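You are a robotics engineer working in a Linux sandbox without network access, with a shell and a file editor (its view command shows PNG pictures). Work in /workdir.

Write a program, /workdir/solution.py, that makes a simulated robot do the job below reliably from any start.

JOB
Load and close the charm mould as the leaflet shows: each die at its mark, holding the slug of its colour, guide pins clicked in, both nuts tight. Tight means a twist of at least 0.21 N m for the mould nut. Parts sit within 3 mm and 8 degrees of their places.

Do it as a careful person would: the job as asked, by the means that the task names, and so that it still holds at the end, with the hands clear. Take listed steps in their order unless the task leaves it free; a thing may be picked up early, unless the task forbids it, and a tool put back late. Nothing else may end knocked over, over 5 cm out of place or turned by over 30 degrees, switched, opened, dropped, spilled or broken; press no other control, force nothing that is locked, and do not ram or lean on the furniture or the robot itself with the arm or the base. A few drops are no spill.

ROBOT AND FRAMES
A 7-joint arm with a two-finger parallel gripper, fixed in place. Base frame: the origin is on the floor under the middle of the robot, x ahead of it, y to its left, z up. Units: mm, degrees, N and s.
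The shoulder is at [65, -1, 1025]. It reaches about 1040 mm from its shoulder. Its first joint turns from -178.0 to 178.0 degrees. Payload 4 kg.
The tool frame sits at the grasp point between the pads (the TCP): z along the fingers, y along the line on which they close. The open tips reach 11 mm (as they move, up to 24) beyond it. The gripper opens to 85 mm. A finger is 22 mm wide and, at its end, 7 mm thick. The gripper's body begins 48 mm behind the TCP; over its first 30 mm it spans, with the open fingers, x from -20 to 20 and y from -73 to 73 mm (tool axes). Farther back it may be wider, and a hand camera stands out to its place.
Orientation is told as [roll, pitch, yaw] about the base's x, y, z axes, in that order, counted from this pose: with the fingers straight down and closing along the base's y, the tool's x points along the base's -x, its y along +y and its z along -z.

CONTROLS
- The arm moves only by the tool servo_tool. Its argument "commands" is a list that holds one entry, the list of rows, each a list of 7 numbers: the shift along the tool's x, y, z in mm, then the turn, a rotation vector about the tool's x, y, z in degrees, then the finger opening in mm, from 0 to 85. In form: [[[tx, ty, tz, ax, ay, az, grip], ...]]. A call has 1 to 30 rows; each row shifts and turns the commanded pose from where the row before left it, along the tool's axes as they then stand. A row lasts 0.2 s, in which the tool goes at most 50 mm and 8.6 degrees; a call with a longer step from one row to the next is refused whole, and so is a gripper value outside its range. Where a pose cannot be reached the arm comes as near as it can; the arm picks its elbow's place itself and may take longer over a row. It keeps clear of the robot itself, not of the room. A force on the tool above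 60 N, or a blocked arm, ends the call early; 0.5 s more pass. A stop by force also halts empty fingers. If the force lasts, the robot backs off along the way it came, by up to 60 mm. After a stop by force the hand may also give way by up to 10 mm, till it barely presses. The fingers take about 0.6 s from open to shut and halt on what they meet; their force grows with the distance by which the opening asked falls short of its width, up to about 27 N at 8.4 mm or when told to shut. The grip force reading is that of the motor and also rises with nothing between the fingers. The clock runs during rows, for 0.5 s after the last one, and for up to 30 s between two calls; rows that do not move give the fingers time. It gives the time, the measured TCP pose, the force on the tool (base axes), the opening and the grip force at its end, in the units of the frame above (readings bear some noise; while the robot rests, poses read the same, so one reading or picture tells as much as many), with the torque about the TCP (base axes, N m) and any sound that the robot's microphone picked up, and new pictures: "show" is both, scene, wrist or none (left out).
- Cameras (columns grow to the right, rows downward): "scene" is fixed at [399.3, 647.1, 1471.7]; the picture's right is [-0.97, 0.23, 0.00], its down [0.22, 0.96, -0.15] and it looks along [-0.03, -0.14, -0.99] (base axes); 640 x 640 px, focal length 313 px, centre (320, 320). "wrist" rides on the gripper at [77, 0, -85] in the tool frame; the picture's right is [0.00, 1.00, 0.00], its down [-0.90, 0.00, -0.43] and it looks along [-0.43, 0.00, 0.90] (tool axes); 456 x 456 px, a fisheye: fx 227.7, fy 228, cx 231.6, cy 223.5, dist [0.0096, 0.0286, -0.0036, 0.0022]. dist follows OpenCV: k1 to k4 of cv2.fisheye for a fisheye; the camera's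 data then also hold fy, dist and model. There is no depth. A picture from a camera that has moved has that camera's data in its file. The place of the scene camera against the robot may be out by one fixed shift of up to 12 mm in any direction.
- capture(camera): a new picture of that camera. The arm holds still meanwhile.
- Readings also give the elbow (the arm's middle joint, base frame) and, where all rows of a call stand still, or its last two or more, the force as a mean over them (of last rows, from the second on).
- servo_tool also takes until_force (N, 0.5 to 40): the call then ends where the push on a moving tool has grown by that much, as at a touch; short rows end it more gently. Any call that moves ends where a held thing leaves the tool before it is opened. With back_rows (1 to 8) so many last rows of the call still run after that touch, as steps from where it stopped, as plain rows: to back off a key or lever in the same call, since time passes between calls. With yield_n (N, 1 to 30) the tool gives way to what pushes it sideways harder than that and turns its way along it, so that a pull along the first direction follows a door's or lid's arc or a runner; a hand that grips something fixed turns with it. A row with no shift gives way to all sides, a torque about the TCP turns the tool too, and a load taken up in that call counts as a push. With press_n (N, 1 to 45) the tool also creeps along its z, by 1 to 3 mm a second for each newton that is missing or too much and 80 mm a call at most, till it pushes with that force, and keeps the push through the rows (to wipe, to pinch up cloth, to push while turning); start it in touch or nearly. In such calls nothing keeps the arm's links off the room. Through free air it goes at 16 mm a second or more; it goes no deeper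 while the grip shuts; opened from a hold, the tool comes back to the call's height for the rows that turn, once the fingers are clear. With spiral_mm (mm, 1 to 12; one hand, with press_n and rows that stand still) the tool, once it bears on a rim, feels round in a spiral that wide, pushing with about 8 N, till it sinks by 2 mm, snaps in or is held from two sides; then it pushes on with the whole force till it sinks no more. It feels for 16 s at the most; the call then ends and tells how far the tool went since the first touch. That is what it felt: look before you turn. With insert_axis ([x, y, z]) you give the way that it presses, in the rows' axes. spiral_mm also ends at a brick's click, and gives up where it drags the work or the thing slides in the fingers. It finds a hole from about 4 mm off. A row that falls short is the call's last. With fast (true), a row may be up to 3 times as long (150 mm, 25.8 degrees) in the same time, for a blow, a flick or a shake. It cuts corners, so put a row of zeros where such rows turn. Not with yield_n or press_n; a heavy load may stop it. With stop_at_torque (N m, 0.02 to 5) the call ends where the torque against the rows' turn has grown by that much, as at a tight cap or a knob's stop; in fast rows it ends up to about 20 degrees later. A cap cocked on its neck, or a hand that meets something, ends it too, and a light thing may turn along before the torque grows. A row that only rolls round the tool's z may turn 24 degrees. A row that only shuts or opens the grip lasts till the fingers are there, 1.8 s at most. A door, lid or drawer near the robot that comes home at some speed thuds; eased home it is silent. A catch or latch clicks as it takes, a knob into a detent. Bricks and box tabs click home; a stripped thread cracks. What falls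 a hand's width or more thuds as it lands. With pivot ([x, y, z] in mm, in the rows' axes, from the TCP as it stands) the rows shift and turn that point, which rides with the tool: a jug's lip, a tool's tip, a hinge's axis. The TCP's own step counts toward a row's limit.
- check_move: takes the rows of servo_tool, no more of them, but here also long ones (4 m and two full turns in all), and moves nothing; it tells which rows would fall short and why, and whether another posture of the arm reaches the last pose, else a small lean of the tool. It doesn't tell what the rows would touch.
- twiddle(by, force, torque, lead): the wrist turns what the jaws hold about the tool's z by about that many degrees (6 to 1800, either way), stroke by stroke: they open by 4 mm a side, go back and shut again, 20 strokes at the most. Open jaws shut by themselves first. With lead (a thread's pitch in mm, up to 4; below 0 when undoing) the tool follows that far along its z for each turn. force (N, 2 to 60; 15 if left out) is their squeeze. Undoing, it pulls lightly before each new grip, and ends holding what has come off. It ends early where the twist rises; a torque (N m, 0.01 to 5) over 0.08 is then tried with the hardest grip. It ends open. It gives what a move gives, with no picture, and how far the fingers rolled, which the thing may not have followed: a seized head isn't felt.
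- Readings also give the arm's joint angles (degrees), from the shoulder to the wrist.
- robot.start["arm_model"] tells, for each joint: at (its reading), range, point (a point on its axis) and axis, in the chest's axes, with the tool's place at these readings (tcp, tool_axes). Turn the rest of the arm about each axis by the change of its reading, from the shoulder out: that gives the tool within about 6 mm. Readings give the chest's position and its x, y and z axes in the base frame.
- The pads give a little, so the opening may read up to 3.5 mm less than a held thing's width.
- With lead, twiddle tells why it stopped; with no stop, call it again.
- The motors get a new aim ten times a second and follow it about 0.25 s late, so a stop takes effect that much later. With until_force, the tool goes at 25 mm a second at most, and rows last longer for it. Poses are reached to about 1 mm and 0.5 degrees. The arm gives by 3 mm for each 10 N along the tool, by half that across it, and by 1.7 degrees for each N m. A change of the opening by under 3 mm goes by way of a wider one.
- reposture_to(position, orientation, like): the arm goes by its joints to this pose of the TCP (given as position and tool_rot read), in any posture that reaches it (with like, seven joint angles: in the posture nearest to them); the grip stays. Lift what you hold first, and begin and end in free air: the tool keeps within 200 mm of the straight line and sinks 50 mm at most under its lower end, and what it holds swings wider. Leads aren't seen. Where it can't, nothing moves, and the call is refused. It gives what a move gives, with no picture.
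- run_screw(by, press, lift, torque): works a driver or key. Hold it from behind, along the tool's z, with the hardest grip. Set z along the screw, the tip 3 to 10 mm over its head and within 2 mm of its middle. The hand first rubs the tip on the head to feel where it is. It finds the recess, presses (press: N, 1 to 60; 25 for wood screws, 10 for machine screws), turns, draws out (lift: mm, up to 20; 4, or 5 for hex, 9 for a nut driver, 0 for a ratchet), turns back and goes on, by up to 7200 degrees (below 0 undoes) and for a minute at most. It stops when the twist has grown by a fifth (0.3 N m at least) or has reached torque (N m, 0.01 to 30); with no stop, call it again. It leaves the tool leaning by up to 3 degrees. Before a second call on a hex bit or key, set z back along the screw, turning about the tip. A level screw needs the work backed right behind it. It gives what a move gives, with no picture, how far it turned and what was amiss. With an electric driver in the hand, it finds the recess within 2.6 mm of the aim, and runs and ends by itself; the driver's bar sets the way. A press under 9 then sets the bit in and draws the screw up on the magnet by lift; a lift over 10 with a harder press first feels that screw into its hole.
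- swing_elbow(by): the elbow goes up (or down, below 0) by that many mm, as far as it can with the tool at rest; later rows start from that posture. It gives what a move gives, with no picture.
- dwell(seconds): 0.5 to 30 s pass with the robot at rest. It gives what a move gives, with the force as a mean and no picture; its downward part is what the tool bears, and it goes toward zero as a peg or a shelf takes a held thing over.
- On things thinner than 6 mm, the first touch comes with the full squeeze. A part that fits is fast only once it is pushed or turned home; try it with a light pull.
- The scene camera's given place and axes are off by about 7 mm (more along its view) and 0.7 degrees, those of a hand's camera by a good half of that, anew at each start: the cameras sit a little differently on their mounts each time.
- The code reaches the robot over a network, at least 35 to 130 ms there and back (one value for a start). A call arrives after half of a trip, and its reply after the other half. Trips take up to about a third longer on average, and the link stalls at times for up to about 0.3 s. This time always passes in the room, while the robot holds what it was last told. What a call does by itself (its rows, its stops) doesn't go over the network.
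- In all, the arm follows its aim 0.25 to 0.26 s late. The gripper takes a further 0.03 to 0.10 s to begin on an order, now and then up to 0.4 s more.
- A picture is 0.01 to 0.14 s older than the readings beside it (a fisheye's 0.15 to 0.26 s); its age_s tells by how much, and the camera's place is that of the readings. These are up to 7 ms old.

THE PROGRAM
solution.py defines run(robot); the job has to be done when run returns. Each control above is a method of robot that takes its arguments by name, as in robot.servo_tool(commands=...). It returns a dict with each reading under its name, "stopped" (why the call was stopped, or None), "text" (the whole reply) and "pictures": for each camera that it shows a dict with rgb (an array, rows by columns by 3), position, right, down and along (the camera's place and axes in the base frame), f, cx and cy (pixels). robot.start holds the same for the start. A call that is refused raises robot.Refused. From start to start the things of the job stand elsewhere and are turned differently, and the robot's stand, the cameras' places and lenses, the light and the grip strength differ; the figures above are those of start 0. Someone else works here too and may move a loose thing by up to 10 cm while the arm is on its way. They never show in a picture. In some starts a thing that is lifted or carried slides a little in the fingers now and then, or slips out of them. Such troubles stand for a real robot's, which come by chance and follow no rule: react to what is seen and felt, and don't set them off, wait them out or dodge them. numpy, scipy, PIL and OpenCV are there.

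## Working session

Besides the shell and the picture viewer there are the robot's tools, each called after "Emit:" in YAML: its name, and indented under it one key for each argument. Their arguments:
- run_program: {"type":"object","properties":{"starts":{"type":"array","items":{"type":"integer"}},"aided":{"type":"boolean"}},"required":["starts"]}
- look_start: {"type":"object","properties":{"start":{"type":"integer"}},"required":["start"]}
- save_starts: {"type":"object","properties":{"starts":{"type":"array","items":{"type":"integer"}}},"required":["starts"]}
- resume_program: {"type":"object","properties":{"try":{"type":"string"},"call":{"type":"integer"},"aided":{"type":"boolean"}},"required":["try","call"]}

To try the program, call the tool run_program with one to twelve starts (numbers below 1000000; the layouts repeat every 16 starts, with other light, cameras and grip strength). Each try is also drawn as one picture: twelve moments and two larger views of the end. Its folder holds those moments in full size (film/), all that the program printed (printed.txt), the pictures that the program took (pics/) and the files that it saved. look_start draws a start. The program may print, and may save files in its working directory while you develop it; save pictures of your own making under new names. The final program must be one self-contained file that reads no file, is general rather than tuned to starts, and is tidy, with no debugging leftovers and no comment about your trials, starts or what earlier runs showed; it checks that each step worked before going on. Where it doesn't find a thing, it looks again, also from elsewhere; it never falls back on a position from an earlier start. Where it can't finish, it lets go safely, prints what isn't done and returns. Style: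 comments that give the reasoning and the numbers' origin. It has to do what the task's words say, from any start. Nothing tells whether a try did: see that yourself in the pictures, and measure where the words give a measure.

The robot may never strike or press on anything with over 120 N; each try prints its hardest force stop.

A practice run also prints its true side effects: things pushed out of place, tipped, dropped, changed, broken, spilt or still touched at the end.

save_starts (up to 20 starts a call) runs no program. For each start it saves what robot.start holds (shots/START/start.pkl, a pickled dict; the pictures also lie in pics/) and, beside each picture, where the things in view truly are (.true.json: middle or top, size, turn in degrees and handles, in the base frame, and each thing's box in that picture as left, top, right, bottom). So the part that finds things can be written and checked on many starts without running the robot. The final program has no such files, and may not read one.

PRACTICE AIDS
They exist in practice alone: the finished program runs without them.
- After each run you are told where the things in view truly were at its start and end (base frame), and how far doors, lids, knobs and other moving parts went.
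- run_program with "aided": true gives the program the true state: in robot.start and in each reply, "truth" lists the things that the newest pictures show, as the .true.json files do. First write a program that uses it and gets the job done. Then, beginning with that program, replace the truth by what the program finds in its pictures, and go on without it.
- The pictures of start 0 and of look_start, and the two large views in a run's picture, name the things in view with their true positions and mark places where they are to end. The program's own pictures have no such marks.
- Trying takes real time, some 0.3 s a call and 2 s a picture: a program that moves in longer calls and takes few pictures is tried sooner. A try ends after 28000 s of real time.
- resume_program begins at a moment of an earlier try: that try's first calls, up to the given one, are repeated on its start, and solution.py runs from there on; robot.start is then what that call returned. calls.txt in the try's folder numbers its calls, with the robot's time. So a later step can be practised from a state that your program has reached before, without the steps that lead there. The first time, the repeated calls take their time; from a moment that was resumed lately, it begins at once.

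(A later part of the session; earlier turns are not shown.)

```bash
cd /workdir/dev; cat src/e_search.py src/f_plan.py
```

```text
# ------------------------------------------------------------------------------------------- search

class Volume:
    """For a grid over the table, how well the views agree that a cell has each colour.

    The agreement is a geometric mean: it lets one of many views be blocked, but wants at least two.
    """

    STEP = 2.5

    def __init__(self, views, low, high, heights):
        self.views = views
        ticks = [heights] + [np.arange(low[k], high[k], self.STEP) for k in (1, 0)]
        self.points = np.stack(np.meshgrid(*map(np.float32, ticks), indexing="ij")[::-1], -1)
        count = np.zeros(self.points.shape[:3], np.float32)
        self.agreement = {colour: np.zeros_like(count) for colour in views[0].maps if colour != "clear"}
        for view, k in itertools.product(views, range(len(heights))):
            uv = view.project(self.points[k]).astype(np.float32)
            seen = view.sample("clear", uv) > 0.99
            count[k] += seen
            for colour, total in self.agreement.items():
                total[k] += np.log(view.sample(colour, uv) + 0.08) * seen
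        for total in self.agreement.values():
            total[:] = (np.exp(total / np.maximum(count, 1)) - 0.08) * (count >= 2)

    def blobs(self, colour, size, least):
        """Middles, cells and long directions of the patches of about this size that stand out, the clearest first."""
        volume, sigma = self.agreement[colour], size / 4 / self.STEP
        near, far = (ndimage.gaussian_filter(volume, (0.8, s, s), mode="constant") for s in (sigma, 2.5 * sigma))
        bump = near - far
        cells = np.argwhere((bump == ndimage.maximum_filter(bump, (5, 7, 7))) & (bump > least))
        found = []
        for k, j, i in sorted(cells.tolist(), key=lambda cell: -bump[tuple(cell)])[:60]:
            patches, _ = ndimage.label(volume[k] > 0.5 * volume[k, j, i])
            patch = self.points[k][patches == patches[j, i]].astype(float)
            patch = patch[norm(patch - self.points[k, j, i]) < 70]
            lengthwise = np.linalg.svd(patch - patch.mean(0), full_matrices=False)[2][0]
            found.append((self.points[k, j, i].astype(float), patch, heading(lengthwise)))
        return found


def best_fit(kind, colour, poses, views, others, **options):
    """The thing that fits best when started from each of the poses."""
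    tries = [Thing(kind, pose, colour) for pose in poses]
    views = sorted(views, key=lambda view: norm(view.camera.p - poses[0].p))[:7]
    for thing in tries:
        fit(thing, views, others, reaches=(5, 4), **options)
    best = max(tries, key=lambda thing: thing.score)
    fit(best, views, others, reaches=(3, 2), **options)
    return best


def find_base(volume):
    """The base shows by its marks in a row, of which one may be missed; they also tell whose pocket is which."""
    marks = [(colour, p) for colour in COLOURS for p, patch, _ in volume.blobs(colour, 14, 0.02)[:30] if len(patch) < 70]
    slots = np.array([[x, MARK_Y, 0] for x in POCKETS])
    guesses = []
    for (_, a), (_, b) in itertools.permutations(marks, 2):
        for i, j in ((0, 3), (0, 2), (1, 3)):
            if abs(norm((b - a)[:2]) - (POCKETS[j] - POCKETS[i])) < 6:
                R = turn(UP, heading(b - a))
                pose = Pose((a + b) / 2 - R @ (slots[i] + slots[j]) / 2, R)
                votes = len({colour for colour, p in marks if norm((pose(slots) - p) * [1, 1, 0.5]).min() < 7})
                if votes >= 3:
                    guesses.append((votes, pose))
    found = []
    for _, pose in sorted(guesses, key=lambda guess: -guess[0])[:10]:
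        found.append(best_fit(BASE, None, [pose], volume.views, (), tilt=(0.3, 0.3, 5)))
        if found[-1].score > 0.7:
            break
    base = max((base for base in found if base.score > 0.5), key=lambda base: base.score, default=None)
    if base:
        spots = base.pose(slots[:, None] + ring(5, 0, count=6))
        tints = {colour: sum(view.sample(colour, view.project(spots)).mean(1) for view in volume.views) for colour in COLOURS}
        base.marks = max(itertools.permutations(COLOURS), key=lambda order: sum(tints[c][k] for k, c in enumerate(order)))
    return base


def find_board(volume, table):
    """The rectangle of the board's size with the most wood inside it and the least around it."""
    wood, points = volume.agreement["wood"][0, ::2, ::2], volume.points[0, ::2, ::2]
    y, x = np.mgrid[-46:47, -46:47] * 2 * volume.STEP
    best = (-1, None)
    for yaw in range(0, 180, 2):
        outside = (np.abs(np.dstack([x, y]) @ turn(UP, yaw)[:2, :2]) - BOARD.solids[0].half[:2]).max(-1)
        inner, outer = (outside > -25) & (outside < 0), (outside > 0) & (outside < 15)
        match = cv2.filter2D(wood, -1, inner / inner.sum() - outer / outer.sum(), borderType=cv2.BORDER_CONSTANT)
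        if match.max() > best[0]:
            best = (match.max(), Pose([*points.reshape(-1, 3)[match.argmax(), :2], table + 4.5], turn(UP, yaw)))
    board = best_fit(BOARD, None, [best[1]], volume.views, (), shift=(9, 9, 1), tilt=(0.05, 0.05, 3))
    return board if board.score > 0.3 else None


def find_racked_pins(board, views):
    """The pins, if they stand in the board's sockets. They also tell which end of the board is which."""
    ends = []
    for yaw in (0, 180):
        turned = Thing(BOARD, board.pose @ Pose((0, 0, 0), turn(UP, yaw)))
        pins = [best_fit(PIN, None, [Pose(turned.pose((x, y, 4.5 + PIN.top)))], views, [turned], shift=(4, 4, 1),
                         tilt=(1, 1, 1)) for x, y in SOCKETS]
        ends.append((sum(pin.score for pin in pins), turned.pose, pins))
    _, board.pose, pins = max(ends, key=lambda end: end[0])
    return [pin for pin in pins if pin.score > PIN.sure]


def find_leaflet(cloud, table, views, toward):
    """The steep plane through most of the high feature points, and its end on the side of the point toward."""
    high = cloud[(cloud[:, 2] > table + 70) & (cloud[:, 2] < table + 290)]
    if len(high) < 20:
        return None
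    trios = high[np.random.default_rng(0).integers(len(high), size=(600, 3))]
    normals = unit(np.cross(trios[:, 1] - trios[:, 0], trios[:, 2] - trios[:, 0]))
    on_plane = (np.abs(high @ normals.T - dot(normals, trios[:, 0])) < 4) & (np.abs(normals[:, 2]) < 0.6) & (norm(normals) > 0.5)
    points = high[on_plane[:, on_plane.sum(0).argmax()]]
    if len(points) < 20:
        return None
    middle = points.mean(0)
    normal = np.linalg.svd(points - middle, full_matrices=False)[2][2]
    across = unit(np.cross(normal, UP))
    across *= np.sign(across @ (toward - middle))
    upward = np.cross(across, normal)
    upward *= np.sign(upward[2])
    length, _, height = 2 * LEAFLET.solids[0].half
    # The print ends a little short of the sheet; the fit finds the edge itself.
    middle = middle + across * (np.percentile((points - middle) @ across, 97) - length / 2)
    middle = middle + upward * ((table - middle[2]) / upward[2] + height / 2)
    R = np.c_[across, np.cross(upward, across), upward]
    return best_fit(LEAFLET, None, [Pose(middle + across * s, R) for s in range(0, 70, 10)], views, (),
                    shift=(10, 3, 3), tilt=(2, 0.5, 2), frame=R)


def starting_poses(kind, p, patch, lengthwise, stance):
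    """Where fits may start for a blob: standing (stance 0), propped on an edge (1) or on its side (2)."""
    if kind is PLATE:
        return [Pose(patch.mean(0) - UP * z, turn(UP, lengthwise)) for z in (10, 18) if len(patch) > 60 and not stance]
    if kind is PIN:
        return [[Pose(p - UP * z) for z in (0, 10, 20)], [], [Pose(patch.mean(0), turn(UP, lengthwise) @ turn(Y, 90))]][stance]
    if stance == 2:
        return [Pose(p, turn(UP, yaw) @ turn(Y, 90)) for yaw in range(0, 180 if kind.round else 360, 30)]
    tips = [turn(turn(UP, way) @ X, 20) for way in (0, 90, 180, 270)] if stance else [np.eye(3)]
    return [Pose(p, tip @ turn(UP, yaw)) for tip in tips for yaw in ([0] if kind.round else (0, 22, 45, 67))]


def overlap(thing, others):
    """How deep the thing's skin lies in any of the others, the deepest tenth aside."""
    skin = thing.pose(thing.kind.skin[::23])
    return max((-np.percentile(other.distance(skin), 10) for other in others), default=0.0)


def find_parts(volume, kind, colour, others, relief, count, near):
    """Up to count loose parts of a kind. Look-alikes lose by their fit and by their distance from the things near."""
    def remoteness(p):
        return min(thing.distance(p) for thing in near)

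    def lowered(pose):
        return pose if kind in (PLATE, PIN) else pose + -UP * relief.headroom(pose(kind.skin), 0)

    tint = colour or kind.solids[-1].colour or "grey"
    blobs = [blob for blob in volume.blobs(tint, kind.width, 0.05) if remoteness(blob[0]) < 260
             and all(other.distance(blob[0]) > 0 for other in others if other.kind.radius < 50)]
    blobs = sorted(blobs, key=lambda blob: remoteness(blob[0]) > 90)[:10]
    found = []
    for stance in range(3):
        for blob in blobs:
            poses = [lowered(pose) for pose in starting_poses(kind, *blob, stance)]
            if poses and all(thing.distance(poses[0].p) > 0 for thing in found if thing.score > kind.sure):
                thing = best_fit(kind, colour, poses, volume.views, others)
                thing.score -= 0.2 * ramp(remoteness(thing.pose.p), 70, 220)
                if thing.score > kind.sure - 0.15 and overlap(thing, others) < 3.5:
                    found.append(thing)
        found = sorted(found, key=lambda thing: -thing.score)
        found = [a for k, a in enumerate(found) if all(norm(a.pose.p - b.pose.p) > kind.width * 0.8 for b in found[:k])]
        if sum(thing.score > kind.sure for thing in found) >= count:
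            break
    return found[:count]


# ----------------------------------------------------------------------------------------- planning

CRUISE = 60.0   # hand and load travel at least this far over the table: above any loose part


class Relief:
    """The heights of all that stands on the table, on a 1 mm grid, widened by a few sideways gaps.

    A hand that clears it at a pose also clears it on the way straight down to that pose.
    """

    GAPS = (1, 2, 4, 7, 12)
    COSTS = np.array([np.inf, 8.0, 2.5, 0.6, 0.15, 0.0])

    def __init__(self, things, table):
        self.table = table
        corners = np.vstack([thing.pose(thing.kind.corners)[:, :2] for thing in things])
        self.corner, self.size = corners.min(0) - 20, np.ptp(corners, axis=0).astype(int) + 40
        heights = np.full(self.size, table, np.float32)
        for thing in things:
            skin = thing.pose(thing.kind.skin)
            np.maximum.at(heights, self._cells(skin), skin[:, 2].astype(np.float32))
        self.levels = []
        for more in np.diff(np.r_[0, self.GAPS]):
            heights = cv2.dilate(heights, cv2.getStructuringElement(cv2.MORPH_ELLIPSE, (2 * more + 1, 2 * more + 1)))
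            self.levels.append(heights)

    def _cells(self, points):
        cells = np.clip(points[..., :2] - self.corner + 0.5, 0, self.size - 1).astype(int)
        return cells[..., 0], cells[..., 1]

    def headroom(self, points, level):
        return (points[..., 2] - self.levels[level][self._cells(points)]).min(-1)

    def crowding(self, points):
        """A cost that grows as the gap round the points shrinks, infinite where they would touch."""
        cells, level = self._cells(points), 0
        while level < len(self.GAPS) and (points[:, 2] - self.levels[level][cells]).min() > 0.4:
            level += 1
        return self.COSTS[level]

    def rise(self, points):
        """How far the points must go up to be moved about freely."""
        return max(self.table + CRUISE - points[:, 2].min(), 14 - self.headroom(points, -1), 0.0)


@functools.cache
def hand_points(*openings):
    """Points on the hand's surface at these openings: close on the fingers, wider and 4 mm out elsewhere."""
    points = []
    for k, piece in enumerate(hand_pieces(max(openings)) + hand_pieces(min(openings))[-4::2]):
        finger = piece[..., 2].max() > 0
        piece = piece + (0 if finger else 4) * np.sign(piece - piece.mean((0, 1, 2)))
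        edges = [norm(np.diff(piece, axis=axis)).max() for axis in range(3)]
        ticks = [np.linspace(0, 1, int(edge / (2.5 if finger else 7)) + 2) for edge in edges]
        grid = np.einsum("ai,bj,ck,ijkx->abcx", *[np.c_[1 - t, t] for t in ticks], piece, optimize=True)
        shell = np.ones(grid.shape[:3], bool)
        shell[1:-1, 1:-1, 1:-1] = False
        points.append(grid[shell])
    return np.vstack(points)


def pose_cost(arm, relief, pose, points):
    """What speaks against a tool pose: strain on the arm, there and on the way in, a slant, and crowding."""
    slant = angle(pose.R[:, 2], -UP)
    if slant > 85:
        return np.inf
    cost = arm.strain(pose.p, pose.R) + (slant / 40) ** 2
    if np.isfinite(cost):
        cost += relief.crowding(pose(points))
    if np.isfinite(cost):
        cost += arm.strain(pose.p + UP * 70, pose.R)
    return float(cost)


def alike(kind, pose, flips=False):
    """The poses in which a thing of this kind fills the same space."""
    step = 15 if kind.round else 90 if kind is DIE else 180
    sides = (0, 180) if flips and kind.round else (0,)
    return [pose @ Pose((0, 0, 0), turn(X, side) @ turn(UP, yaw)) for side in sides for yaw in range(0, 360, step)]


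def grips(kind, leans):
    """Tool poses in a thing's frame that close along its y, each with a cost for how little the pads cover."""
    tip = fingertip(kind.width)
    half = 4.0 if kind.round else 10.0
    strip = np.stack(np.meshgrid(np.linspace(-half, half, 9), 0, kind.top - np.linspace(0, kind.bite, 12)), -1).reshape(-1, 3)
    for lean in leans:
        R = hand_axes(0, lean)
        side = 1 if lean <= 0 else -1
        low_corner = R @ [11 * side, 0, tip]
        # Leaning, the pad's low corner has to come nearer to the thing's axis for the pad to cover that.
        places = {11} if lean == 0 else {5, 8} if abs(lean) < 40 else {-3, -1, 2}
        for aside, bite in itertools.product(places, (kind.bite, 0.75 * kind.bite)):
            grip = Pose([-aside * side, 0, kind.top - bite] - low_corner, R)
            local = grip.inverse(strip)
            cover = np.mean((np.abs(local[:, 0]) <= 11.01) & (local[:, 2] <= tip + 0.01))
            if cover > 0.3:
                yield grip, 4 * (1 - cover) ** 2 + (1 - cover)


def plan_move(arm, relief, thing, seats):
    """The cheapest way to take the thing to one of the seats, given with their costs: (its pose, grip, seat)."""
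    kind = thing.kind
    poses = alike(kind, thing.pose, flips=True)
    taking, leaving = hand_points(kind.width, kind.width + 11), hand_points(kind.width, kind.width + 7)
    present = arm.unwound_yaw(arm.aim)
    for leans in ((0, 12, -12, 22, -22, 33, -33), (45, -45, 60, -60, 70, -70, 80, -80)):
        best = (np.inf, None)
        for grip, weakness in grips(kind, leans):
            picks, places = [pose @ grip for pose in poses], [seat @ grip for seat, _ in seats]
            pick_costs = np.array([pose_cost(arm, relief, pose, taking) for pose in picks])
            if weakness + pick_costs.min() >= best[0]:
                continue
            place_costs = np.array([pose_cost(arm, relief, pose, leaving) + cost for pose, (_, cost) in zip(places, seats)])
            pick_yaws, place_yaws = (np.array([arm.unwound_yaw(pose) for pose in side]) for side in (picks, places))
            costs = (weakness + (pick_costs + np.abs(pick_yaws - present) / 500)[:, None] + place_costs
                     + np.abs(pick_yaws[:, None] - place_yaws) / 400)
            i, j = np.unravel_index(costs.argmin(), costs.shape)
            if costs[i, j] < best[0]:
                best = (costs[i, j], (i, grip, j))
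        if best[1]:
            i, grip, j = best[1]
            return poses[i], grip, seats[j][0]
    raise Setback(f"no room to grip the {thing}")


def plan_route(arm, relief, points, goal, hub):
    """Poses that carry the points of hand and load to above the goal, as low as is safe.

    The hand turns on the way, or else at one end or over the hub, whichever keeps it lowest.
    """
    start, best = arm.aim, (np.inf, None)
    hub = np.array([*hub[:2], max(start.p[2], goal.p[2])])
    for stops in ([], [Pose(start.p, goal.R)], [Pose(goal.p, start.R)], [Pose(hub, start.R), Pose(hub, goal.R)]):
        ends = [start, *stops, goal]
        poses = [start] + [pose for a, b in zip(ends, ends[1:]) for pose in arm.path(a, b, step=18, degrees=4)]
        rises = ndimage.maximum_filter1d([relief.rise(pose(points)) for pose in poses], 5)
        poses = [pose + UP * rise for pose, rise in zip(poses, rises)]
        strain = arm.strain(np.array([pose.p for pose in poses]), np.array([pose.R for pose in poses])).max()
        cost = len(poses) + max(pose.p[2] for pose in poses) / 2 + 10 * strain
        if cost < best[0]:
            best = (cost, poses[:-1:2] + poses[-1:])
    if best[1] is None:
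        raise Setback("no clear way there")
    return best[1]
```

```bash
cd /workdir/dev; cat src/g_bench.py src/h_job.py hook.py hook1.py
```

```text
# -------------------------------------------------------------------------------------------- bench

# First views, all with the fingertips above the leaflet: the TCP's bearing and distance from the shoulder, the
# hand's yaw from that bearing, its lean, and a further tilt outward. Varied yaws and leans are what calibrates
# the camera; the first three lie close together so that the leaflet's print can be matched between them.
OVERVIEW = ((88, 560, -50, 0, 30), (83, 560, -45, 0, 30), (78, 560, -40, 0, 30), (45, 520, -45, -20, 0),
            (55, 560, -120, 0, 0), (50, 580, -190, 22, 0), (25, 500, -260, 0, 0))
OVERVIEW_HEIGHT = 1095.0
LENS = np.array([77.0, 0.0, -85.0])
KIT = ([(PLATE, None, 1)] + [(kind, colour, 1) for kind in (DIE, SLUG) for colour in COLOURS]
       + [(NUT, None, 2), (COLLAR, None, 2)])


class Bench:
    """What is known of the table, and the moves that look at it and get about over it."""

    def __init__(self, robot):
        self.arm = Arm(robot)
        picture = robot.start["pictures"]["wrist"]
        axes = np.array([picture[key] for key in ("right", "down", "along")]).T
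        self.mount = Pose((np.array(picture["position"]) - robot.start["position"]) @ axes)
        self.table = self.base = self.board = self.leaflet = None
        self.parts = []
        self.held = self.in_hand = None

    def things(self, without=None):
        return [thing for thing in (self.base, self.board, self.leaflet, *self.parts)
                if thing and thing is not without and thing is not self.held]

    def relief(self, without=None):
        return Relief(self.things(without), self.table)

    def look(self, poses=()):
        """Goes through the poses and takes a picture, after a rest: it may be 0.26 s old, and the arm as late."""
        self.check(self.arm.follow(poses, still=2, show="wrist"))
        view = View(self.arm.reply, self.mount)
        if self.held:
            self.held.pose = view.tool @ self.in_hand
        return view

    def travel(self, goal, opening=None):
        """Goes up and across to the goal, or to as near above it as is roomy, and looks from there."""
        arm = self.arm
        points = hand_points(round(arm.width), round(opening or arm.width))[::3]
        if self.held:
            points = np.vstack([points, self.in_hand(self.held.kind.skin[::5])])
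        route = plan_route(arm, self.relief(), points, goal, self.board.pose.p)
        if route[0].p[2] > arm.aim.p[2] + 3:
            self.check(arm.move(route[0], step=25))
        arm.square_elbow()
        if opening is not None:
            arm.opening = opening
        return self.look([pose for a, b in zip([arm.aim] + route[1:], route[1:]) for pose in arm.path(a, b)])

    def check(self, went):
        if not went:
            raise Setback(f"the arm was stopped: {self.arm.reply['stopped'] or 'out of reach'}")

    def view_of(self, target, offset, yaw=None):
        """Looks at the target from about the offset, with the hand beside the line of sight."""
        arm, relief, points = self.arm, self.relief(), hand_points(round(self.arm.width))[::3]
        yaw = arm.unwound_yaw(arm.aim) if yaw is None else arm.bearing(target) + yaw
        best = (np.inf, None)
        for way, lean in itertools.product(range(0, 360, 20), (-25, 0, 25)):
            R = hand_axes(way, lean)
            pose = Pose(target + offset - R @ LENS, R)
            rise = relief.rise(pose(points))
            pose += UP * rise
            # The fingers hide the picture from 30 degrees off the tool's axis on; it is sharpest at 25.
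            cost = (arm.strain(pose.p, R) + (angle(-offset, R @ [-0.1, 0, 1]) / 25) ** 2 + rise / 20
                    + abs(arm.unwound_yaw(pose) - yaw) / 80)
            best = min(best, (cost, pose), key=lambda option: option[0])
        if best[1] is None:
            raise Setback("no place to look from")
        return self.travel(best[1])

    def overview(self):
        arm, views = self.arm, []
        arm.opening = 6.0
        self.check(arm.move(Pose([*arm.aim.p[:2], max(arm.aim.p[2], OVERVIEW_HEIGHT)], arm.aim.R)))
        for bearing, distance, yaw, lean, tilt in OVERVIEW:
            p = arm.shoulder + distance * turn(UP, bearing) @ X
            R = turn(turn(UP, bearing + 20) @ -Y, tilt) @ hand_axes(bearing + yaw, lean)
            arm.square_elbow()
            arm.move(Pose([*p[:2], OVERVIEW_HEIGHT], R), still=2, show="wrist")
            if arm.reply["pictures"]:
                views.append(View(arm.reply, self.mount))
        return views

    def survey(self):
        views = self.overview()
        self.locate_fixtures(views)
        self.take_stock(views + self.close_views())

    def locate_fixtures(self, views):
        arm = self.arm
        self.mount, cloud = calibrate(views, self.mount)
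        heights = cloud[:, 2]
        self.table = np.percentile(heights[np.abs(heights - np.median(heights)) < 45], 20)
        volume = Volume(views, arm.shoulder[:2] - 150, arm.shoulder[:2] + 880, self.table + np.arange(6, 40, 4))
        self.base = find_base(volume)
        if not self.base:
            raise Setback("the mould base is not to be seen")
        self.table = self.base.pose.p[2] - BASE_HEIGHT
        self.board = find_board(volume, self.table)
        if not self.board:
            raise Setback("the board with the parts is not to be seen")
        self.leaflet = find_leaflet(cloud, self.table, views, self.base.pose.p)

    def close_views(self):
        """Views from about 210 mm up, round the board and over the base."""
        board = self.board.pose
        outward = board.R[:, 1] * np.sign(board.R[:, 1] @ (board.p - self.arm.shoulder))
        left = np.cross(UP, outward)
        views = [self.view_of(board.p + left * aside + outward * (across / 3 - 20), UP * 215 + outward * across * 0.8, yaw)
                 for aside, across, yaw in ((-140, -70, -260), (-130, 50, -190), (0, -80, -120), (20, 50, -180),
                                            (150, -80, -260), (170, 40, -150))]
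        return views + [self.view_of(self.base.pose.p, UP * 200, -100)]

    def take_stock(self, views):
        self.mount, _ = calibrate(views, self.mount)
        fit(self.base, views, tilt=(0.3, 0.3, 3), reaches=(4, 3, 2))
        self.table = self.base.pose.p[2] - BASE_HEIGHT
        self.board.pose.p[2] = self.table + 4.5
        fit(self.board, views, shift=(9, 9, 0.1), tilt=(0.05, 0.05, 3))
        self.parts = find_racked_pins(self.board, views)
        middles = np.array([self.base.pose.p[:2], self.board.pose.p[:2]])
        volume = Volume(views[3:], middles.min(0) - 300, middles.max(0) + 300, self.table + np.arange(2, 60, 7))
        relief = self.relief()
        for kind, colour, count in KIT:
            self.parts += find_parts(volume, kind, colour, self.things(), relief, count, (self.base, self.board))


# ---------------------------------------------------------------------------------------------- job

class Job(Bench):
    def fetch(self, thing, seats):
        """Takes the thing in a grip that also suits one of the seats, and returns that seat in the base's frame."""
        arm, kind = self.arm, thing.kind
        thing.pose, grip, seat = plan_move(arm, self.relief(thing), thing, [(self.base.pose @ seat, cost) for seat, cost in seats])
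        view = self.travel(thing.pose @ grip + UP * 45, opening=kind.width + 11)
        before = thing.pose
        if fit(thing, [view], self.things(), shift=(3, 3, 0.2), tilt=(0.5, 0.5, 4), reaches=(5, 3, 2)) < kind.sure - 0.15:
            thing.pose = before
            raise Setback(f"the {thing} is not where it was")
        goal = thing.pose @ grip
        self.check(arm.settle(goal + UP * (kind.bite + 8)))
        self.check(arm.shift(UP * (goal.p - arm.pose.p), until_force=5, still=1))
        arm.grip(0)
        if not -3.5 < arm.width - kind.width < 2.5:
            raise Setback(f"the jaws did not close on the {thing}")
        # The pads centre and square what they hold.
        self.held, self.in_hand = thing, Pose(arm.pose.inverse(thing.pose.p) * [1, 0, 1], grip.R.T)
        self.check(arm.shift(UP * 24, step=8))
        return self.base.pose.inverse @ seat

    def aim_at(self, seat, view):
        """Measures the base and the held thing in one picture, so that the camera's errors cancel."""
        thing = self.held
        steady, slid = Thing(thing.kind, thing.pose, thing.colour), Thing(thing.kind, thing.pose, thing.colour)
        fit(steady, [view], frame=view.tool.R, shift=(1, 0.3, 0.7), tilt=(0.2, 0.3, 0.3), reaches=(4, 3, 2))
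        fit(slid, [view], frame=view.tool.R, shift=(5, 0.3, 5), tilt=(0.2, 10, 0.3), reaches=(9, 6, 3, 2))
        thing.pose = (slid if slid.score > steady.score + 0.08 else steady).pose
        self.in_hand = view.tool.inverse @ thing.pose
        if fit(self.base, [view], self.things() + [thing], shift=(3, 3, 0.1), tilt=(0.05, 0.05, 1), reaches=(4, 2, 2)) < 0.4:
            raise Setback("the base is not where it was")
        return self.base.pose @ seat @ self.in_hand.inverse

    def bring(self, seat):
        """Holds the thing just over its seat, and returns the tool's pose for it to sit there."""
        arm, kind = self.arm, self.held.kind
        goal = self.base.pose @ seat @ self.in_hand.inverse
        if kind is PLATE:
            # The plate would hide the whole base, so the look is taken from beside it.
            aside = self.base.pose.R[:, 1] * np.sign(self.base.pose.R[:, 1] @ (self.board.pose.p - goal.p))
            goal = self.aim_at(seat, self.travel(goal + UP * (kind.depth + 15) + aside * 105))
            self.check(arm.move(goal + UP * (kind.depth + 15), step=20))
        else:
            goal = self.aim_at(seat, self.travel(goal + UP * (kind.depth + 12)))
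            if arm.aim.p[2] > goal.p[2] + kind.depth + 20:
                goal = self.aim_at(seat, self.look(arm.path(arm.aim, goal + UP * (kind.depth + 10), step=20)))
        self.check(arm.settle(goal + UP * (kind.depth + 3)))
        return goal

    def wiggle(self, down, radius, degrees):
        arm, start = self.arm, self.arm.aim
        phase = np.linspace(0, 1, 27)
        poses = [(start + radius * np.sqrt(s) * (turn(UP, 1080 * s) @ X)).turned(turn(UP, degrees * np.sin(10 * np.pi * s)), start.p)
                 for s in phase[:-1]] + [start]
        arm.press(2.5, down, poses)

    def insert(self, seat):
        arm, thing = self.arm, self.held
        kind = thing.kind
        goal, down = self.bring(seat), -self.base.pose.R[:, 2]
        arm.heard = ""

        def short():
            return (goal.p - arm.pose.p) @ down

        arm.shift(down * (short() + 3), step=4, until_force=3.5)
        if kind is PLATE:
            for radius in (1.2, 2, 3, 2, 3, 2):
                if short() > 2:
                    self.wiggle(down, radius, 0.8)
        else:
            if short() > 0.5 * kind.depth:
                arm.press(4, down)
            if short() > 0.7 * kind.depth:
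                arm.press(6, down, spiral_mm=4)
        if kind is PIN:
            arm.shift(down * (short() + 10), step=2, until_force=16, still=1)
        elif short() > 2:
            arm.shift(down * (short() + 4), step=2, until_force=8)
        self.short = short()
        arm.grip(kind.width + 7)
        self.held, thing.pose = None, self.base.pose @ seat
        view = self.look(arm.path(arm.aim, arm.aim + UP * (kind.bite + 30), step=15))
        if kind is PIN and "snap" not in arm.heard:
            arm.grip(0)
            top = thing.pose([0, 0, PIN.top])
            arm.settle(Pose(top + UP * 12 - arm.aim.R[:, 2] * fingertip(0), arm.aim.R))
            arm.shift(down * 22, step=3, until_force=22, still=1)
            view = self.look(arm.path(arm.aim, arm.aim + UP * 35, step=15))
        fit(self.base, [view], self.things(), shift=(3, 3, 0.1), tilt=(0.05, 0.05, 1), reaches=(4, 2, 2))
        thing.pose = self.base.pose @ seat
        fit(thing, [view], self.things(), shift=(0.5, 0.5, 3), tilt=(3, 3, 3), reaches=(4, 3, 2))
        self.off = (self.base.pose @ seat).inverse @ thing.pose
        thing.pose = self.base.pose @ seat

    def install(self, thing, x, y):
        seat = Pose((x, y, thing.kind.seat))
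        self.insert(self.fetch(thing, [(pose, 0.0) for pose in alike(thing.kind, seat)]))

    def plan_strokes(self, nut):
        """The grip and the span of yaws that turn the nut farthest in a stroke, at its top and at its seat."""
        relief, points = self.relief(nut), hand_points(NUT.width, NUT.width + 8)
        best = (0.0, None)
        for grip, weakness in grips(NUT, (0, 12, -12, 22, -22, 33, -33, 40, -40)):
            middle = self.arm.bearing(nut.pose.p) - 180
            yaws = middle + np.arange(-160, 161, 8)
            costs = np.array([max(pose_cost(self.arm, relief, Pose(self.base.pose([*nut.stud, z]), turn(UP, yaw)) @ grip, points)
                                  for z in (NUT.seat, NUT_HOME)) for yaw in yaws])
            runs, count = ndimage.label(costs < 4.5)
            for k in range(1, count + 1):
                span = yaws[runs == k]
                if len(span) > 25:
                    first = np.convolve(costs[runs == k], np.ones(25), "valid").argmin()
                    span = span[first:first + 25]
                merit = np.sqrt(np.ptp(span)) / (1 + weakness + 0.2 * costs[np.isin(yaws, span)].mean())
                if merit > best[0]:
                    best = (merit, (grip, span[::-1]))
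        if not best[1]:
            raise Setback("no room to turn the nut")
        return best[1]

    def tighten(self, nut):
        arm = self.arm
        grip, yaws = self.plan_strokes(nut)
        centre = nut.pose.p.copy()
        self.travel(Pose(centre, turn(UP, yaws[0])) @ grip + UP * 30, opening=NUT.width + 8)
        arm.settle(Pose(centre, turn(UP, yaws[0])) @ grip + UP * 14)
        self.check(arm.shift(-UP * 14, until_force=5))
        centre = (arm.aim @ grip.inverse).p
        pivot = list(grip.inverse.p)
        floor = self.base.pose([0, 0, NUT_HOME])[2]
        stops = 0
        for stroke in range(60):
            arm.opening = 0.0
            arm.follow([], still=1)
            done = arm.follow([Pose(centre, turn(UP, yaw)) @ grip for yaw in yaws[1:]], still=2, stop_at_torque=0.3)
            turned = wrap(yaws[0] - arm.unwound_yaw(Pose(centre, arm.pose.R)) - 120) + 120
            centre[2] = max(centre[2] - 1.25 * turned / 360, floor)
            if done:
                centre[:2] += 0.1 * np.array(arm.reply["mean force"])[:2]
            else:
                stops += 1
                arm.follow([], still=3)
            arm.grip(NUT.width + 8)
            if stops >= 3:
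                break
            now = yaws[0] - turned
            arm.follow([Pose(centre, turn(UP, yaw)) @ grip for yaw in np.linspace(now, yaws[0], int(abs(turned) / 8) + 2)[1:]])
        nut.pose.p[2] = floor
        arm.shift(UP * 35, step=15)
        self.look()

    def work(self):
        self.survey()
        find = lambda kind, colour=None: [thing for thing in self.parts if thing.kind is kind and thing.colour == colour]
        for kind in (DIE, SLUG):
            for colour, x in zip(self.base.marks, POCKETS):
                self.install(find(kind, colour)[0], x, 0)
        for pin, (x, y) in zip(find(PIN), PIN_HOLES):
            self.install(pin, x, y)
        self.install(find(PLATE)[0], 0, 0)
        for kind in (COLLAR, NUT):
            for thing, stud in zip(find(kind), STUDS):
                self.install(thing, *stud)
                thing.stud = stud
        for nut in find(NUT):
            self.tighten(nut)


NUT_HOME = 46.0


def run(robot):
    Job(robot).work()


# ======== DEV HOOK
import pickle as _pk, time as _tm, traceback as _tb
np.set_printoptions(precision=2, suppress=True, linewidth=200)
_LOG = []; _TXT = open('dbg.txt', 'w'); _TRUTH = []
def say(*a):
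    print(*[round(float(x), 2) if isinstance(x, (float, np.floating)) else x for x in a], file=_TXT, flush=True)
def _note(T):
    for t in T or []:
        if t['name'] not in ('mould base', 'pressure plate') and 'die' not in t['name']:
            c = [o for o in _TRUTH if o['name'] == t['name'] and norm(np.array(o['centre']) - t['centre']) < 12]
        else: c = [o for o in _TRUTH if o['name'] == t['name']]
        for o in c: _TRUTH.remove(o)
        _TRUTH.append(t)
def thing_of(t):
    n = t['name']; c = np.array(t['centre'], float); R = turn(UP, t.get('yaw', 0))
    if 'die' in n: return Thing(DIE, Pose(c, R), dict(h='red', s='yellow', f='blue', b='green')[n[0]])
    if 'base' in n: return Thing(BASE, Pose(c - [0, 0, 16], R))
    if 'plate' in n: return Thing(PLATE, Pose(c - [0, 0, 11], R))
    for k, K in (('slug', SLUG), ('pin', PIN), ('collar', COLLAR), ('nut', NUT)):
        if k in n: return Thing(K, Pose(c, R))
def terr(th):
    T = _LAST[0] if _LAST[0] else []
    c = [(thing_of(t), t) for t in T]; c = [(o, t) for o, t in c if o and o.kind is th.kind and (th.kind is not DIE or o.colour == th.colour)]
    if not c: return '-'
    o, t = min(c, key=lambda o: norm(o[0].pose.p - th.pose.p))
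    return f"err{(th.pose.p - o.pose.p).round(1)} tilt {angle(th.pose.R[:,2],UP):.0f}/{t['tilt']}" + (f" yaw{wrap(4*(heading(th.pose.R[:,0])-t['yaw']))/4:.1f}" if not th.kind.round else '')
_LAST = [None]
class _Spy:
    def __init__(s, r): s.r = r; s.start = r.start; s.Refused = r.Refused; _note(r.start.get('truth')); _LOG.append(dict(call='start', reply=r.start))
    def __getattr__(s, name):
        def f(**k):
            r = getattr(s.r, name)(**k)
            if r.get('pictures'): _note(r.get('truth')); _LAST[0] = r.get('truth')
            _LOG.append(dict(call=name, args=k, reply={a: b for a, b in r.items() if a != 'arm_model' and (a != 'truth' or r.get('pictures'))}))
            o = {a: b for a, b in k.items() if a not in ('commands', 'show', 'like', 'position', 'orientation', 'insert_axis')}
            x = {a: (b[:70] if isinstance(b, str) else b) for a, b in r.items() if a not in ('clock', 'position', 'tool_rot', 'contact_force', 'ft_torque', 'grip_width', 'finger_force', 'stopped', 'text', 'pictures', 'joint angles', 'elbow', 'chest position', 'chest axes', 'truth', 'arm_model', 'mean force', "joints allow a turn about the tool's z of")}
            say(f'    [{len(_LOG)-1}]', r.get('clock'), name[:5], len(k['commands'][0]) if 'commands' in k else '', o or '', r.get('position'), r.get('tool_rot'), 'F', r.get('mean force', r.get('contact_force')), 'T', r.get('ft_torque'), 'w', r.get('grip_width'), 'j3', (r.get('joint angles') or [0]*3)[2], x or '', 'PIC' if r.get('pictures') else '')
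            return r
        return f
_fit = fit
def fit(thing, views, *a, **k):
    p0 = thing.pose; s = _fit(thing, views, *a, **k)
    if len(views) == 1 or _VERB[0]: say('  fit', thing, s, 'moved', thing.pose.p - p0.p, rotvec(thing.pose.R @ p0.R.T), terr(thing))
    return s
_VERB = [0]
def _wrap(cls, name, show=None):
    f = getattr(cls, name)
    def g(self, *a, **k):
        t = _tm.process_time(); say(f'> {name}', *[str(x) for x in a if isinstance(x, (Thing, float, int))], 'call', len(_LOG))
        try: r = f(self, *a, **k)
        except Setback as e: say(f'< {name} SETBACK', e); raise
        say(f'< {name} cpu', _tm.process_time() - t, show(self, r, *a) if show else '')
        return r
    setattr(cls, name, g)
def _state(job):
    _LOG.append(dict(call='state', mount=(job.mount.p, job.mount.R), table=job.table, things=[(t.kind.name, t.colour, t.pose.p.copy(), t.pose.R.copy(), t.score) for t in job.things()]))
_survey = Bench.survey
def survey(self):
    _survey(self); _LAST[0] = list(_TRUTH)
    say('mount', self.mount.p, rotvec(self.mount.R), 'table', self.table, 'marks', self.base.marks, 'leaflet', self.leaflet and (self.leaflet.pose.p, self.leaflet.score))
    for t in self.things(): say('  ', t, t.score, terr(t))
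    _state(self)
    TT = [t for t in map(thing_of, _TRUTH) if t and t.kind is not BASE]
    bad = [t for t in self.parts if not any(o.kind is t.kind and norm(o.pose.p - t.pose.p) < 5 for o in TT)]
    miss = [o for o in TT if not any(o.kind is t.kind and norm(o.pose.p - t.pose.p) < 5 for t in self.parts)]
    if bad or miss: print('survey bad', list(map(str, bad)), 'miss', list(map(str, miss)))
    self.parts = [t for t in self.parts if t not in bad]
    for o in miss:
        if o.kind is SLUG: o.colour = [c for c in COLOURS if not any(t.kind is SLUG and t.colour == c for t in self.parts)][0]
        self.parts.append(o)
Bench.survey = survey
_wrap(Job, 'fetch', lambda s, r, *a: f'in_hand {s.in_hand.p} lean {angle(s.arm.aim.R[:,2],-UP):.0f}')
_wrap(Job, 'insert', lambda s, r, *a: f'short {s.short:.1f} off {s.off.p} {rotvec(s.off.R)}')
_wrap(Job, 'plan_strokes', lambda s, r, *a: f'{r[0].p} lean {angle(r[0].R[:,2],-UP):.0f} {r[1][[0,-1]]}')
_wrap(Job, 'tighten')
_install = Job.install
def install(self, thing, x, y):
    try: _install(self, thing, x, y)
    except Setback as e:
        print('setback', thing, e)
        self.arm.grip(60); self.held = None; self.arm.shift(UP * 60)
        c = [t for t in map(thing_of, self.look() and _LAST[0]) if t and t.kind is thing.kind and norm(t.pose.p - thing.pose.p) < 130 and (t.kind is not DIE or t.colour == thing.colour) and all(norm(o.pose.p - t.pose.p) > 6 for o in self.things(thing))]
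        if c: thing.pose = c[0].pose; _install(self, thing, x, y)
Job.install = install
def run(robot):
    try:
        job = Job(_Spy(robot)); job.work()
    except Exception: print(_tb.format_exc()[-700:])
    _pk.dump(_LOG, open('log.pkl', 'wb'))
```

```bash
cd /workdir/dev; cat lib.py fake.py g5.py g8.py dg.py; ls ../runs; ls ../runs/013_start53 ../runs/013_start53/film
```

```text
import glob,pickle,time,sys,os
os.environ.setdefault('OMP_NUM_THREADS','1'); os.environ.setdefault('OPENBLAS_NUM_THREADS','1')
exec(compile(''.join(open(f).read() for f in sorted(glob.glob('/workdir/dev/src/*.py'))),'/workdir/dev/all.py','exec'))
open('/workdir/dev/all.py','w').write(''.join(open(f).read() for f in sorted(glob.glob('/workdir/dev/src/*.py'))))
np.set_printoptions(precision=2,suppress=True,linewidth=170)
def logs(pat='0[01][09]'):
    return sorted(glob.glob(f'/workdir/runs/{pat}_start*/log.pkl'),key=lambda s:int(s.split('start')[1].split('/')[0]))
def reply(l): return dict(l['read'],pictures=dict(wrist=l['pic']))
def load(f,n=10):
    log=pickle.load(open(f,'rb')); r=reply(log[0]); pic=log[0]['pic']
    C=np.array([pic[k] for k in ('right','down','along')]).T
    m0=Pose((np.array(pic['position'])-r['position'])@C)
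    cf=f.replace('log.pkl','cal.pkl')
    if os.path.exists(cf): p,R,cloud=pickle.load(open(cf,'rb')); m=Pose(p,R)
    else:
        m,cloud=calibrate([View(reply(l),m0) for l in log[:n]],m0); pickle.dump((m.p,m.R,cloud),open(cf,'wb'))
    log[0]['truth']=log[0]['read']['truth']
    return log,[View(reply(l),m) for l in log],m,cloud
def truths(log,rng):
    T=[]
    for i in rng:
        for t in log[i]['truth']:
            if not any(o['name']==t['name'] and norm(np.array(o['centre'])-t['centre'])<8 for o in T): T.append(t)
    return T
def thing_of(t):
    n=t['name']; c=np.array(t['centre'],float); R=turn(UP,t.get('yaw',0))
    if 'die' in n: return Thing(DIE,Pose(c,R),dict(h='red',s='yellow',f='blue',b='green')[n[0]])
    if 'base' in n: return Thing(BASE,Pose(c-[0,0,16],R))
    if 'plate' in n: return Thing(PLATE,Pose(c-[0,0,11],R))
    if 'board' in n: return Thing(BOARD,Pose([c[0],c[1],784.5],R))
    for k,K in (('slug',SLUG),('pin',PIN),('collar',COLLAR),('nut',NUT)):
        if k in n: return Thing(K,Pose(c,R))
def draw(v,things,sc=3,box=None,others=None):
    im=cv2.resize((v.rgb[...,::-1]*255*(0.6+0.4*v.maps['clear'][...,None])).astype(np.uint8),None,fx=sc,fy=sc,interpolation=cv2.INTER_CUBIC)
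    for t in things:
        p,_,_=model_edges(t,v,things if others is None else others)
        for q in v.project(p): cv2.circle(im,tuple(((q+.5)*sc-.5).round().astype(int).tolist()),1 if sc>2 else 0,(255,0,255),-1)
    if box is not None:
        c,h=box; im=cv2.getRectSubPix(im,(int(2*h*sc),int(2*h*sc)),tuple(map(float,(v.project(c)+.5)*sc)))
    return im
def sheet(ims,cols,out='/workdir/pics/a.png'):
    ims=list(ims)
    while len(ims)%cols: ims.append(np.zeros_like(ims[0]))
    cv2.imwrite(out,np.vstack([np.hstack(ims[i:i+cols]) for i in range(0,len(ims),cols)]))
KINDS={k.name:k for k in (BASE,BOARD,LEAFLET,DIE,SLUG,PIN,PLATE,COLLAR,NUT)}
class Run:
    def __init__(s,name):
        s.name=name; s.log=pickle.load(open(glob.glob(f'/workdir/runs/{name}*/log.pkl')[0],'rb'))
        s.states=[i for i,l in enumerate(s.log) if l['call']=='state']
        pic=s.log[0]['reply']['pictures']['wrist']; C=np.array([pic[k] for k in ('right','down','along')]).T
        s.m0=s.mount=Pose((np.array(pic['position'])-s.log[0]['reply']['position'])@C)
        if s.states: s.mount=Pose(*s.log[s.states[0]]['mount']); s.table=s.log[s.states[0]]['table']
        s.pics=[i for i,l in enumerate(s.log) if l['call']!='state' and i and 'wrist' in l['reply'].get('pictures',{})]
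    def view(s,i): return View(s.log[i]['reply'],s.mount)
    def survey(s): return [s.view(i) for i in s.pics if i<s.states[0]]
    def things(s,k=0):
        out=[]
        for n,c,p,R,sc in s.log[s.states[k]]['things']:
            t=Thing(KINDS[n],Pose(p,R),c); t.score=sc; out.append(t)
        return out
    def truth(s,idx):
        T=[]
        for i in idx:
            for t in s.log[i]['reply'].get('truth') or []:
                if 'yaw' in t and not any(o['name']==t['name'] and norm(np.array(o['centre'])-t['centre'])<8 for o in T): T.append(t)
        out=[]
        for t in T:
            th=thing_of(t)
            if th: th.tilt=t['tilt']; out.append(th)
        return out
# kinematic stand-in to catch coding errors in planner/job code without the simulator
from lib import *
import json
def fake_robot(s):
    st=pickle.load(open(f'/workdir/shots/{s}/start.pkl','rb'))
    class R:
        start=st
        class Refused(Exception): pass
        def __init__(r): r.pose=tool_pose(st); r.w=85; r.clock=0; r.held=0
        def rep(r):
            e=Rotation.from_matrix(r.pose.R@FINGERS_DOWN).as_euler('xyz',degrees=True)
            return {'position':r.pose.p.tolist(),'tool_rot':e.tolist(),'grip_width':r.w,'stopped':None,'joint angles':[0]*7,'pictures':{},'mean force':[0,0,0],'clock':r.clock}
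        def servo_tool(r,commands,**k):
            assert len(commands[0])<=30
            for row in commands[0]:
                assert norm(row[:3])<=50 and norm(row[3:6])<=8.6,row
                r.pose=r.pose@Pose(row[:3],turn(row[3:6],1)); r.w=max(row[6],r.held if row[6]==0 else 0); r.clock+=.2
            r.clock+=.6
            return r.rep()
    return R()
from fake import *
import lib
for s in map(int,sys.argv[1:]):
    r=fake_robot(s); j=Job(r)
    T=json.load(open(f'/workdir/shots/{s}/pics/000_scene.true.json'))['things']; TT=[t for t in map(thing_of,T) if t]
    j.base=[t for t in TT if t.kind is BASE][0]; j.parts=[t for t in TT if t.kind is not BASE]; j.table=780.; j.base.marks=COLOURS
    pl=[t for t in TT if t.kind is PLATE][0]; R=turn(UP,-45); c=pl.pose.p-R@[-45,60,0]; c[2]=784.5; j.board=Thing(BOARD,Pose(c,R))
    lib.View=lambda reply,m:type('V',(),dict(tool=tool_pose(reply)))
    lib.fit=lambda *a,**k:1
    out=[]
    def inst(t,x,y):
        r.held=t.kind.width; t0=time.time()
        try:
            seat=j.fetch(t,[(p,0) for p in alike(t.kind,Pose((x,y,t.kind.seat)))]); l=angle(j.arm.aim.R[:,2],-UP); y0=j.arm.unwound_yaw(j.arm.aim)
            j.insert(seat); out.append(f'{t.kind.name[:3]} l{l:.0f} y{y0:.0f}>{j.arm.unwound_yaw(j.arm.aim):.0f} {time.time()-t0:.0f}s')
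        except Setback as e: out.append(str(e)); j.held=None
    f=lambda K:[t for t in j.parts if t.kind is K]
    for K in (DIE,SLUG):
        for t,x in zip(f(K),POCKETS): inst(t,x,0)
    for t,h in zip(f(PIN),PIN_HOLES): inst(t,*h)
    inst(pl,0,0)
    for K in (COLLAR,NUT):
        for t,h in zip(f(K),STUDS): inst(t,*h); t.stud=h
    for t in f(NUT):
        try: g,y=j.plan_strokes(t); out.append(f'STROKE l{angle(g.R[:,2],-UP):.0f} {np.ptp(y)}')
        except Setback as e: out.append(str(e))
    print(s,round(r.clock),' | '.join(out))
from lib import *
import resource
for name in sys.argv[1:]:
    r=Run(name); r.mount=r.m0; V=r.survey(); T=r.truth([i for i in r.pics if i<r.states[0]])
    class R: start=r.log[0]['reply']
    j=Job(R); t0=time.process_time(); j.locate_fixtures(V[:7]); t1=time.process_time()
    for v in V[7:]: v.camera=v.rider@j.mount
    j.take_stock(V)
    def err(th): return min([norm(o.pose.p-th.pose.p) for o in T if o.kind is th.kind and (th.kind is not DIE or o.colour==th.colour)],default=-1)
    print(name,f'{t1-t0:.0f}+{time.process_time()-t1:.0f}s {resource.getrusage(0).ru_maxrss>>10}MB table {j.table:.1f} lf {j.leaflet and round(j.leaflet.score,2)} n={len(j.parts)}',' '.join(f'{t.kind.name[:3]}{t.score*100:.0f}'+(f'/ERR{err(t):.0f}' if err(t)>2.5 else '') for t in [j.base]+j.parts))
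import sys,re,glob
# dg.py run 'regex of start line' [n-th ...]: compact section dump
f=glob.glob(f'/workdir/runs/{sys.argv[1]}*/dbg.txt')[0]; L=open(f).read().split('\n')
def sh(l):
    l=re.sub(r"'stopped in row (\d+)': .(the force on the tool changed|it sank|the torque against|[^,}]{0,40})[^}]*",lambda m:f'STOP{m[1]} {m[2][:38] if "force on" not in m[2] else "f"}',l)
    l=l.replace("'the tool went since the first touch'",'went').replace("'","").replace('servo','').replace(', ',',')
    return re.sub(r' j3 \S+','',re.sub(r' +',' ',l))
if len(sys.argv)==2:
    for l in L:
        if l[:1] in '<>' and l and not l.startswith('> insert'): print(sh(re.sub(r'cpu \S+','',l)),end=' ' if l[0]=='>' or 'fetch' in l else '\n')
elif sys.argv[2].isdigit():
    on=False
    for l in L:
        m=re.match(r'\s+\[(\d+)\]',l)
        if m: on=int(sys.argv[2])<=int(m[1])<=int(sys.argv[3])
        if on: print(sh(l))
else:
    k=[i for i,l in enumerate(L) if l.startswith('>') and re.search(sys.argv[2],l)][int(sys.argv[3]) if len(sys.argv)>3 else 0]
    e=[i for i in range(k+1,len(L)) if L[i].startswith('< insert') or L[i].startswith('< tighten')]+[len(L)-1]
    for l in L[k:e[0]+1]: print(sh(l))
002_start6
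003_start0
004_start0
005_start8
006_start8
007_start8
008_start11
008_start14
008_start8
009_start18
009_start22
009_start23
009_start24
010_start16
010_start17
010_start19
010_start20
010_start21
010_start25
010_start26
010_start27
010_start28
010_start29
010_start30
010_start31
011_start16
011_start18
011_start19
011_start20
011_start21
011_start23
011_start26
011_start28
012_start32
012_start34
012_start35
012_start36
012_start38
012_start40
012_start43
012_start46
013_start48
013_start50
013_start53
013_start54
013_start56
013_start62
../runs/013_start53:
calls.txt
dbg.txt
film
film.png
log.pkl
pics
printed.txt
solution.py

../runs/013_start53/film:
00_0s.png
01_40s.png
02_95s.png
03_119s.png
04_175s.png
05_240s.png
06_339s.png
07_472s.png
08_651s.png
09_763s.png
10_894s.png
11_1011s.png
```

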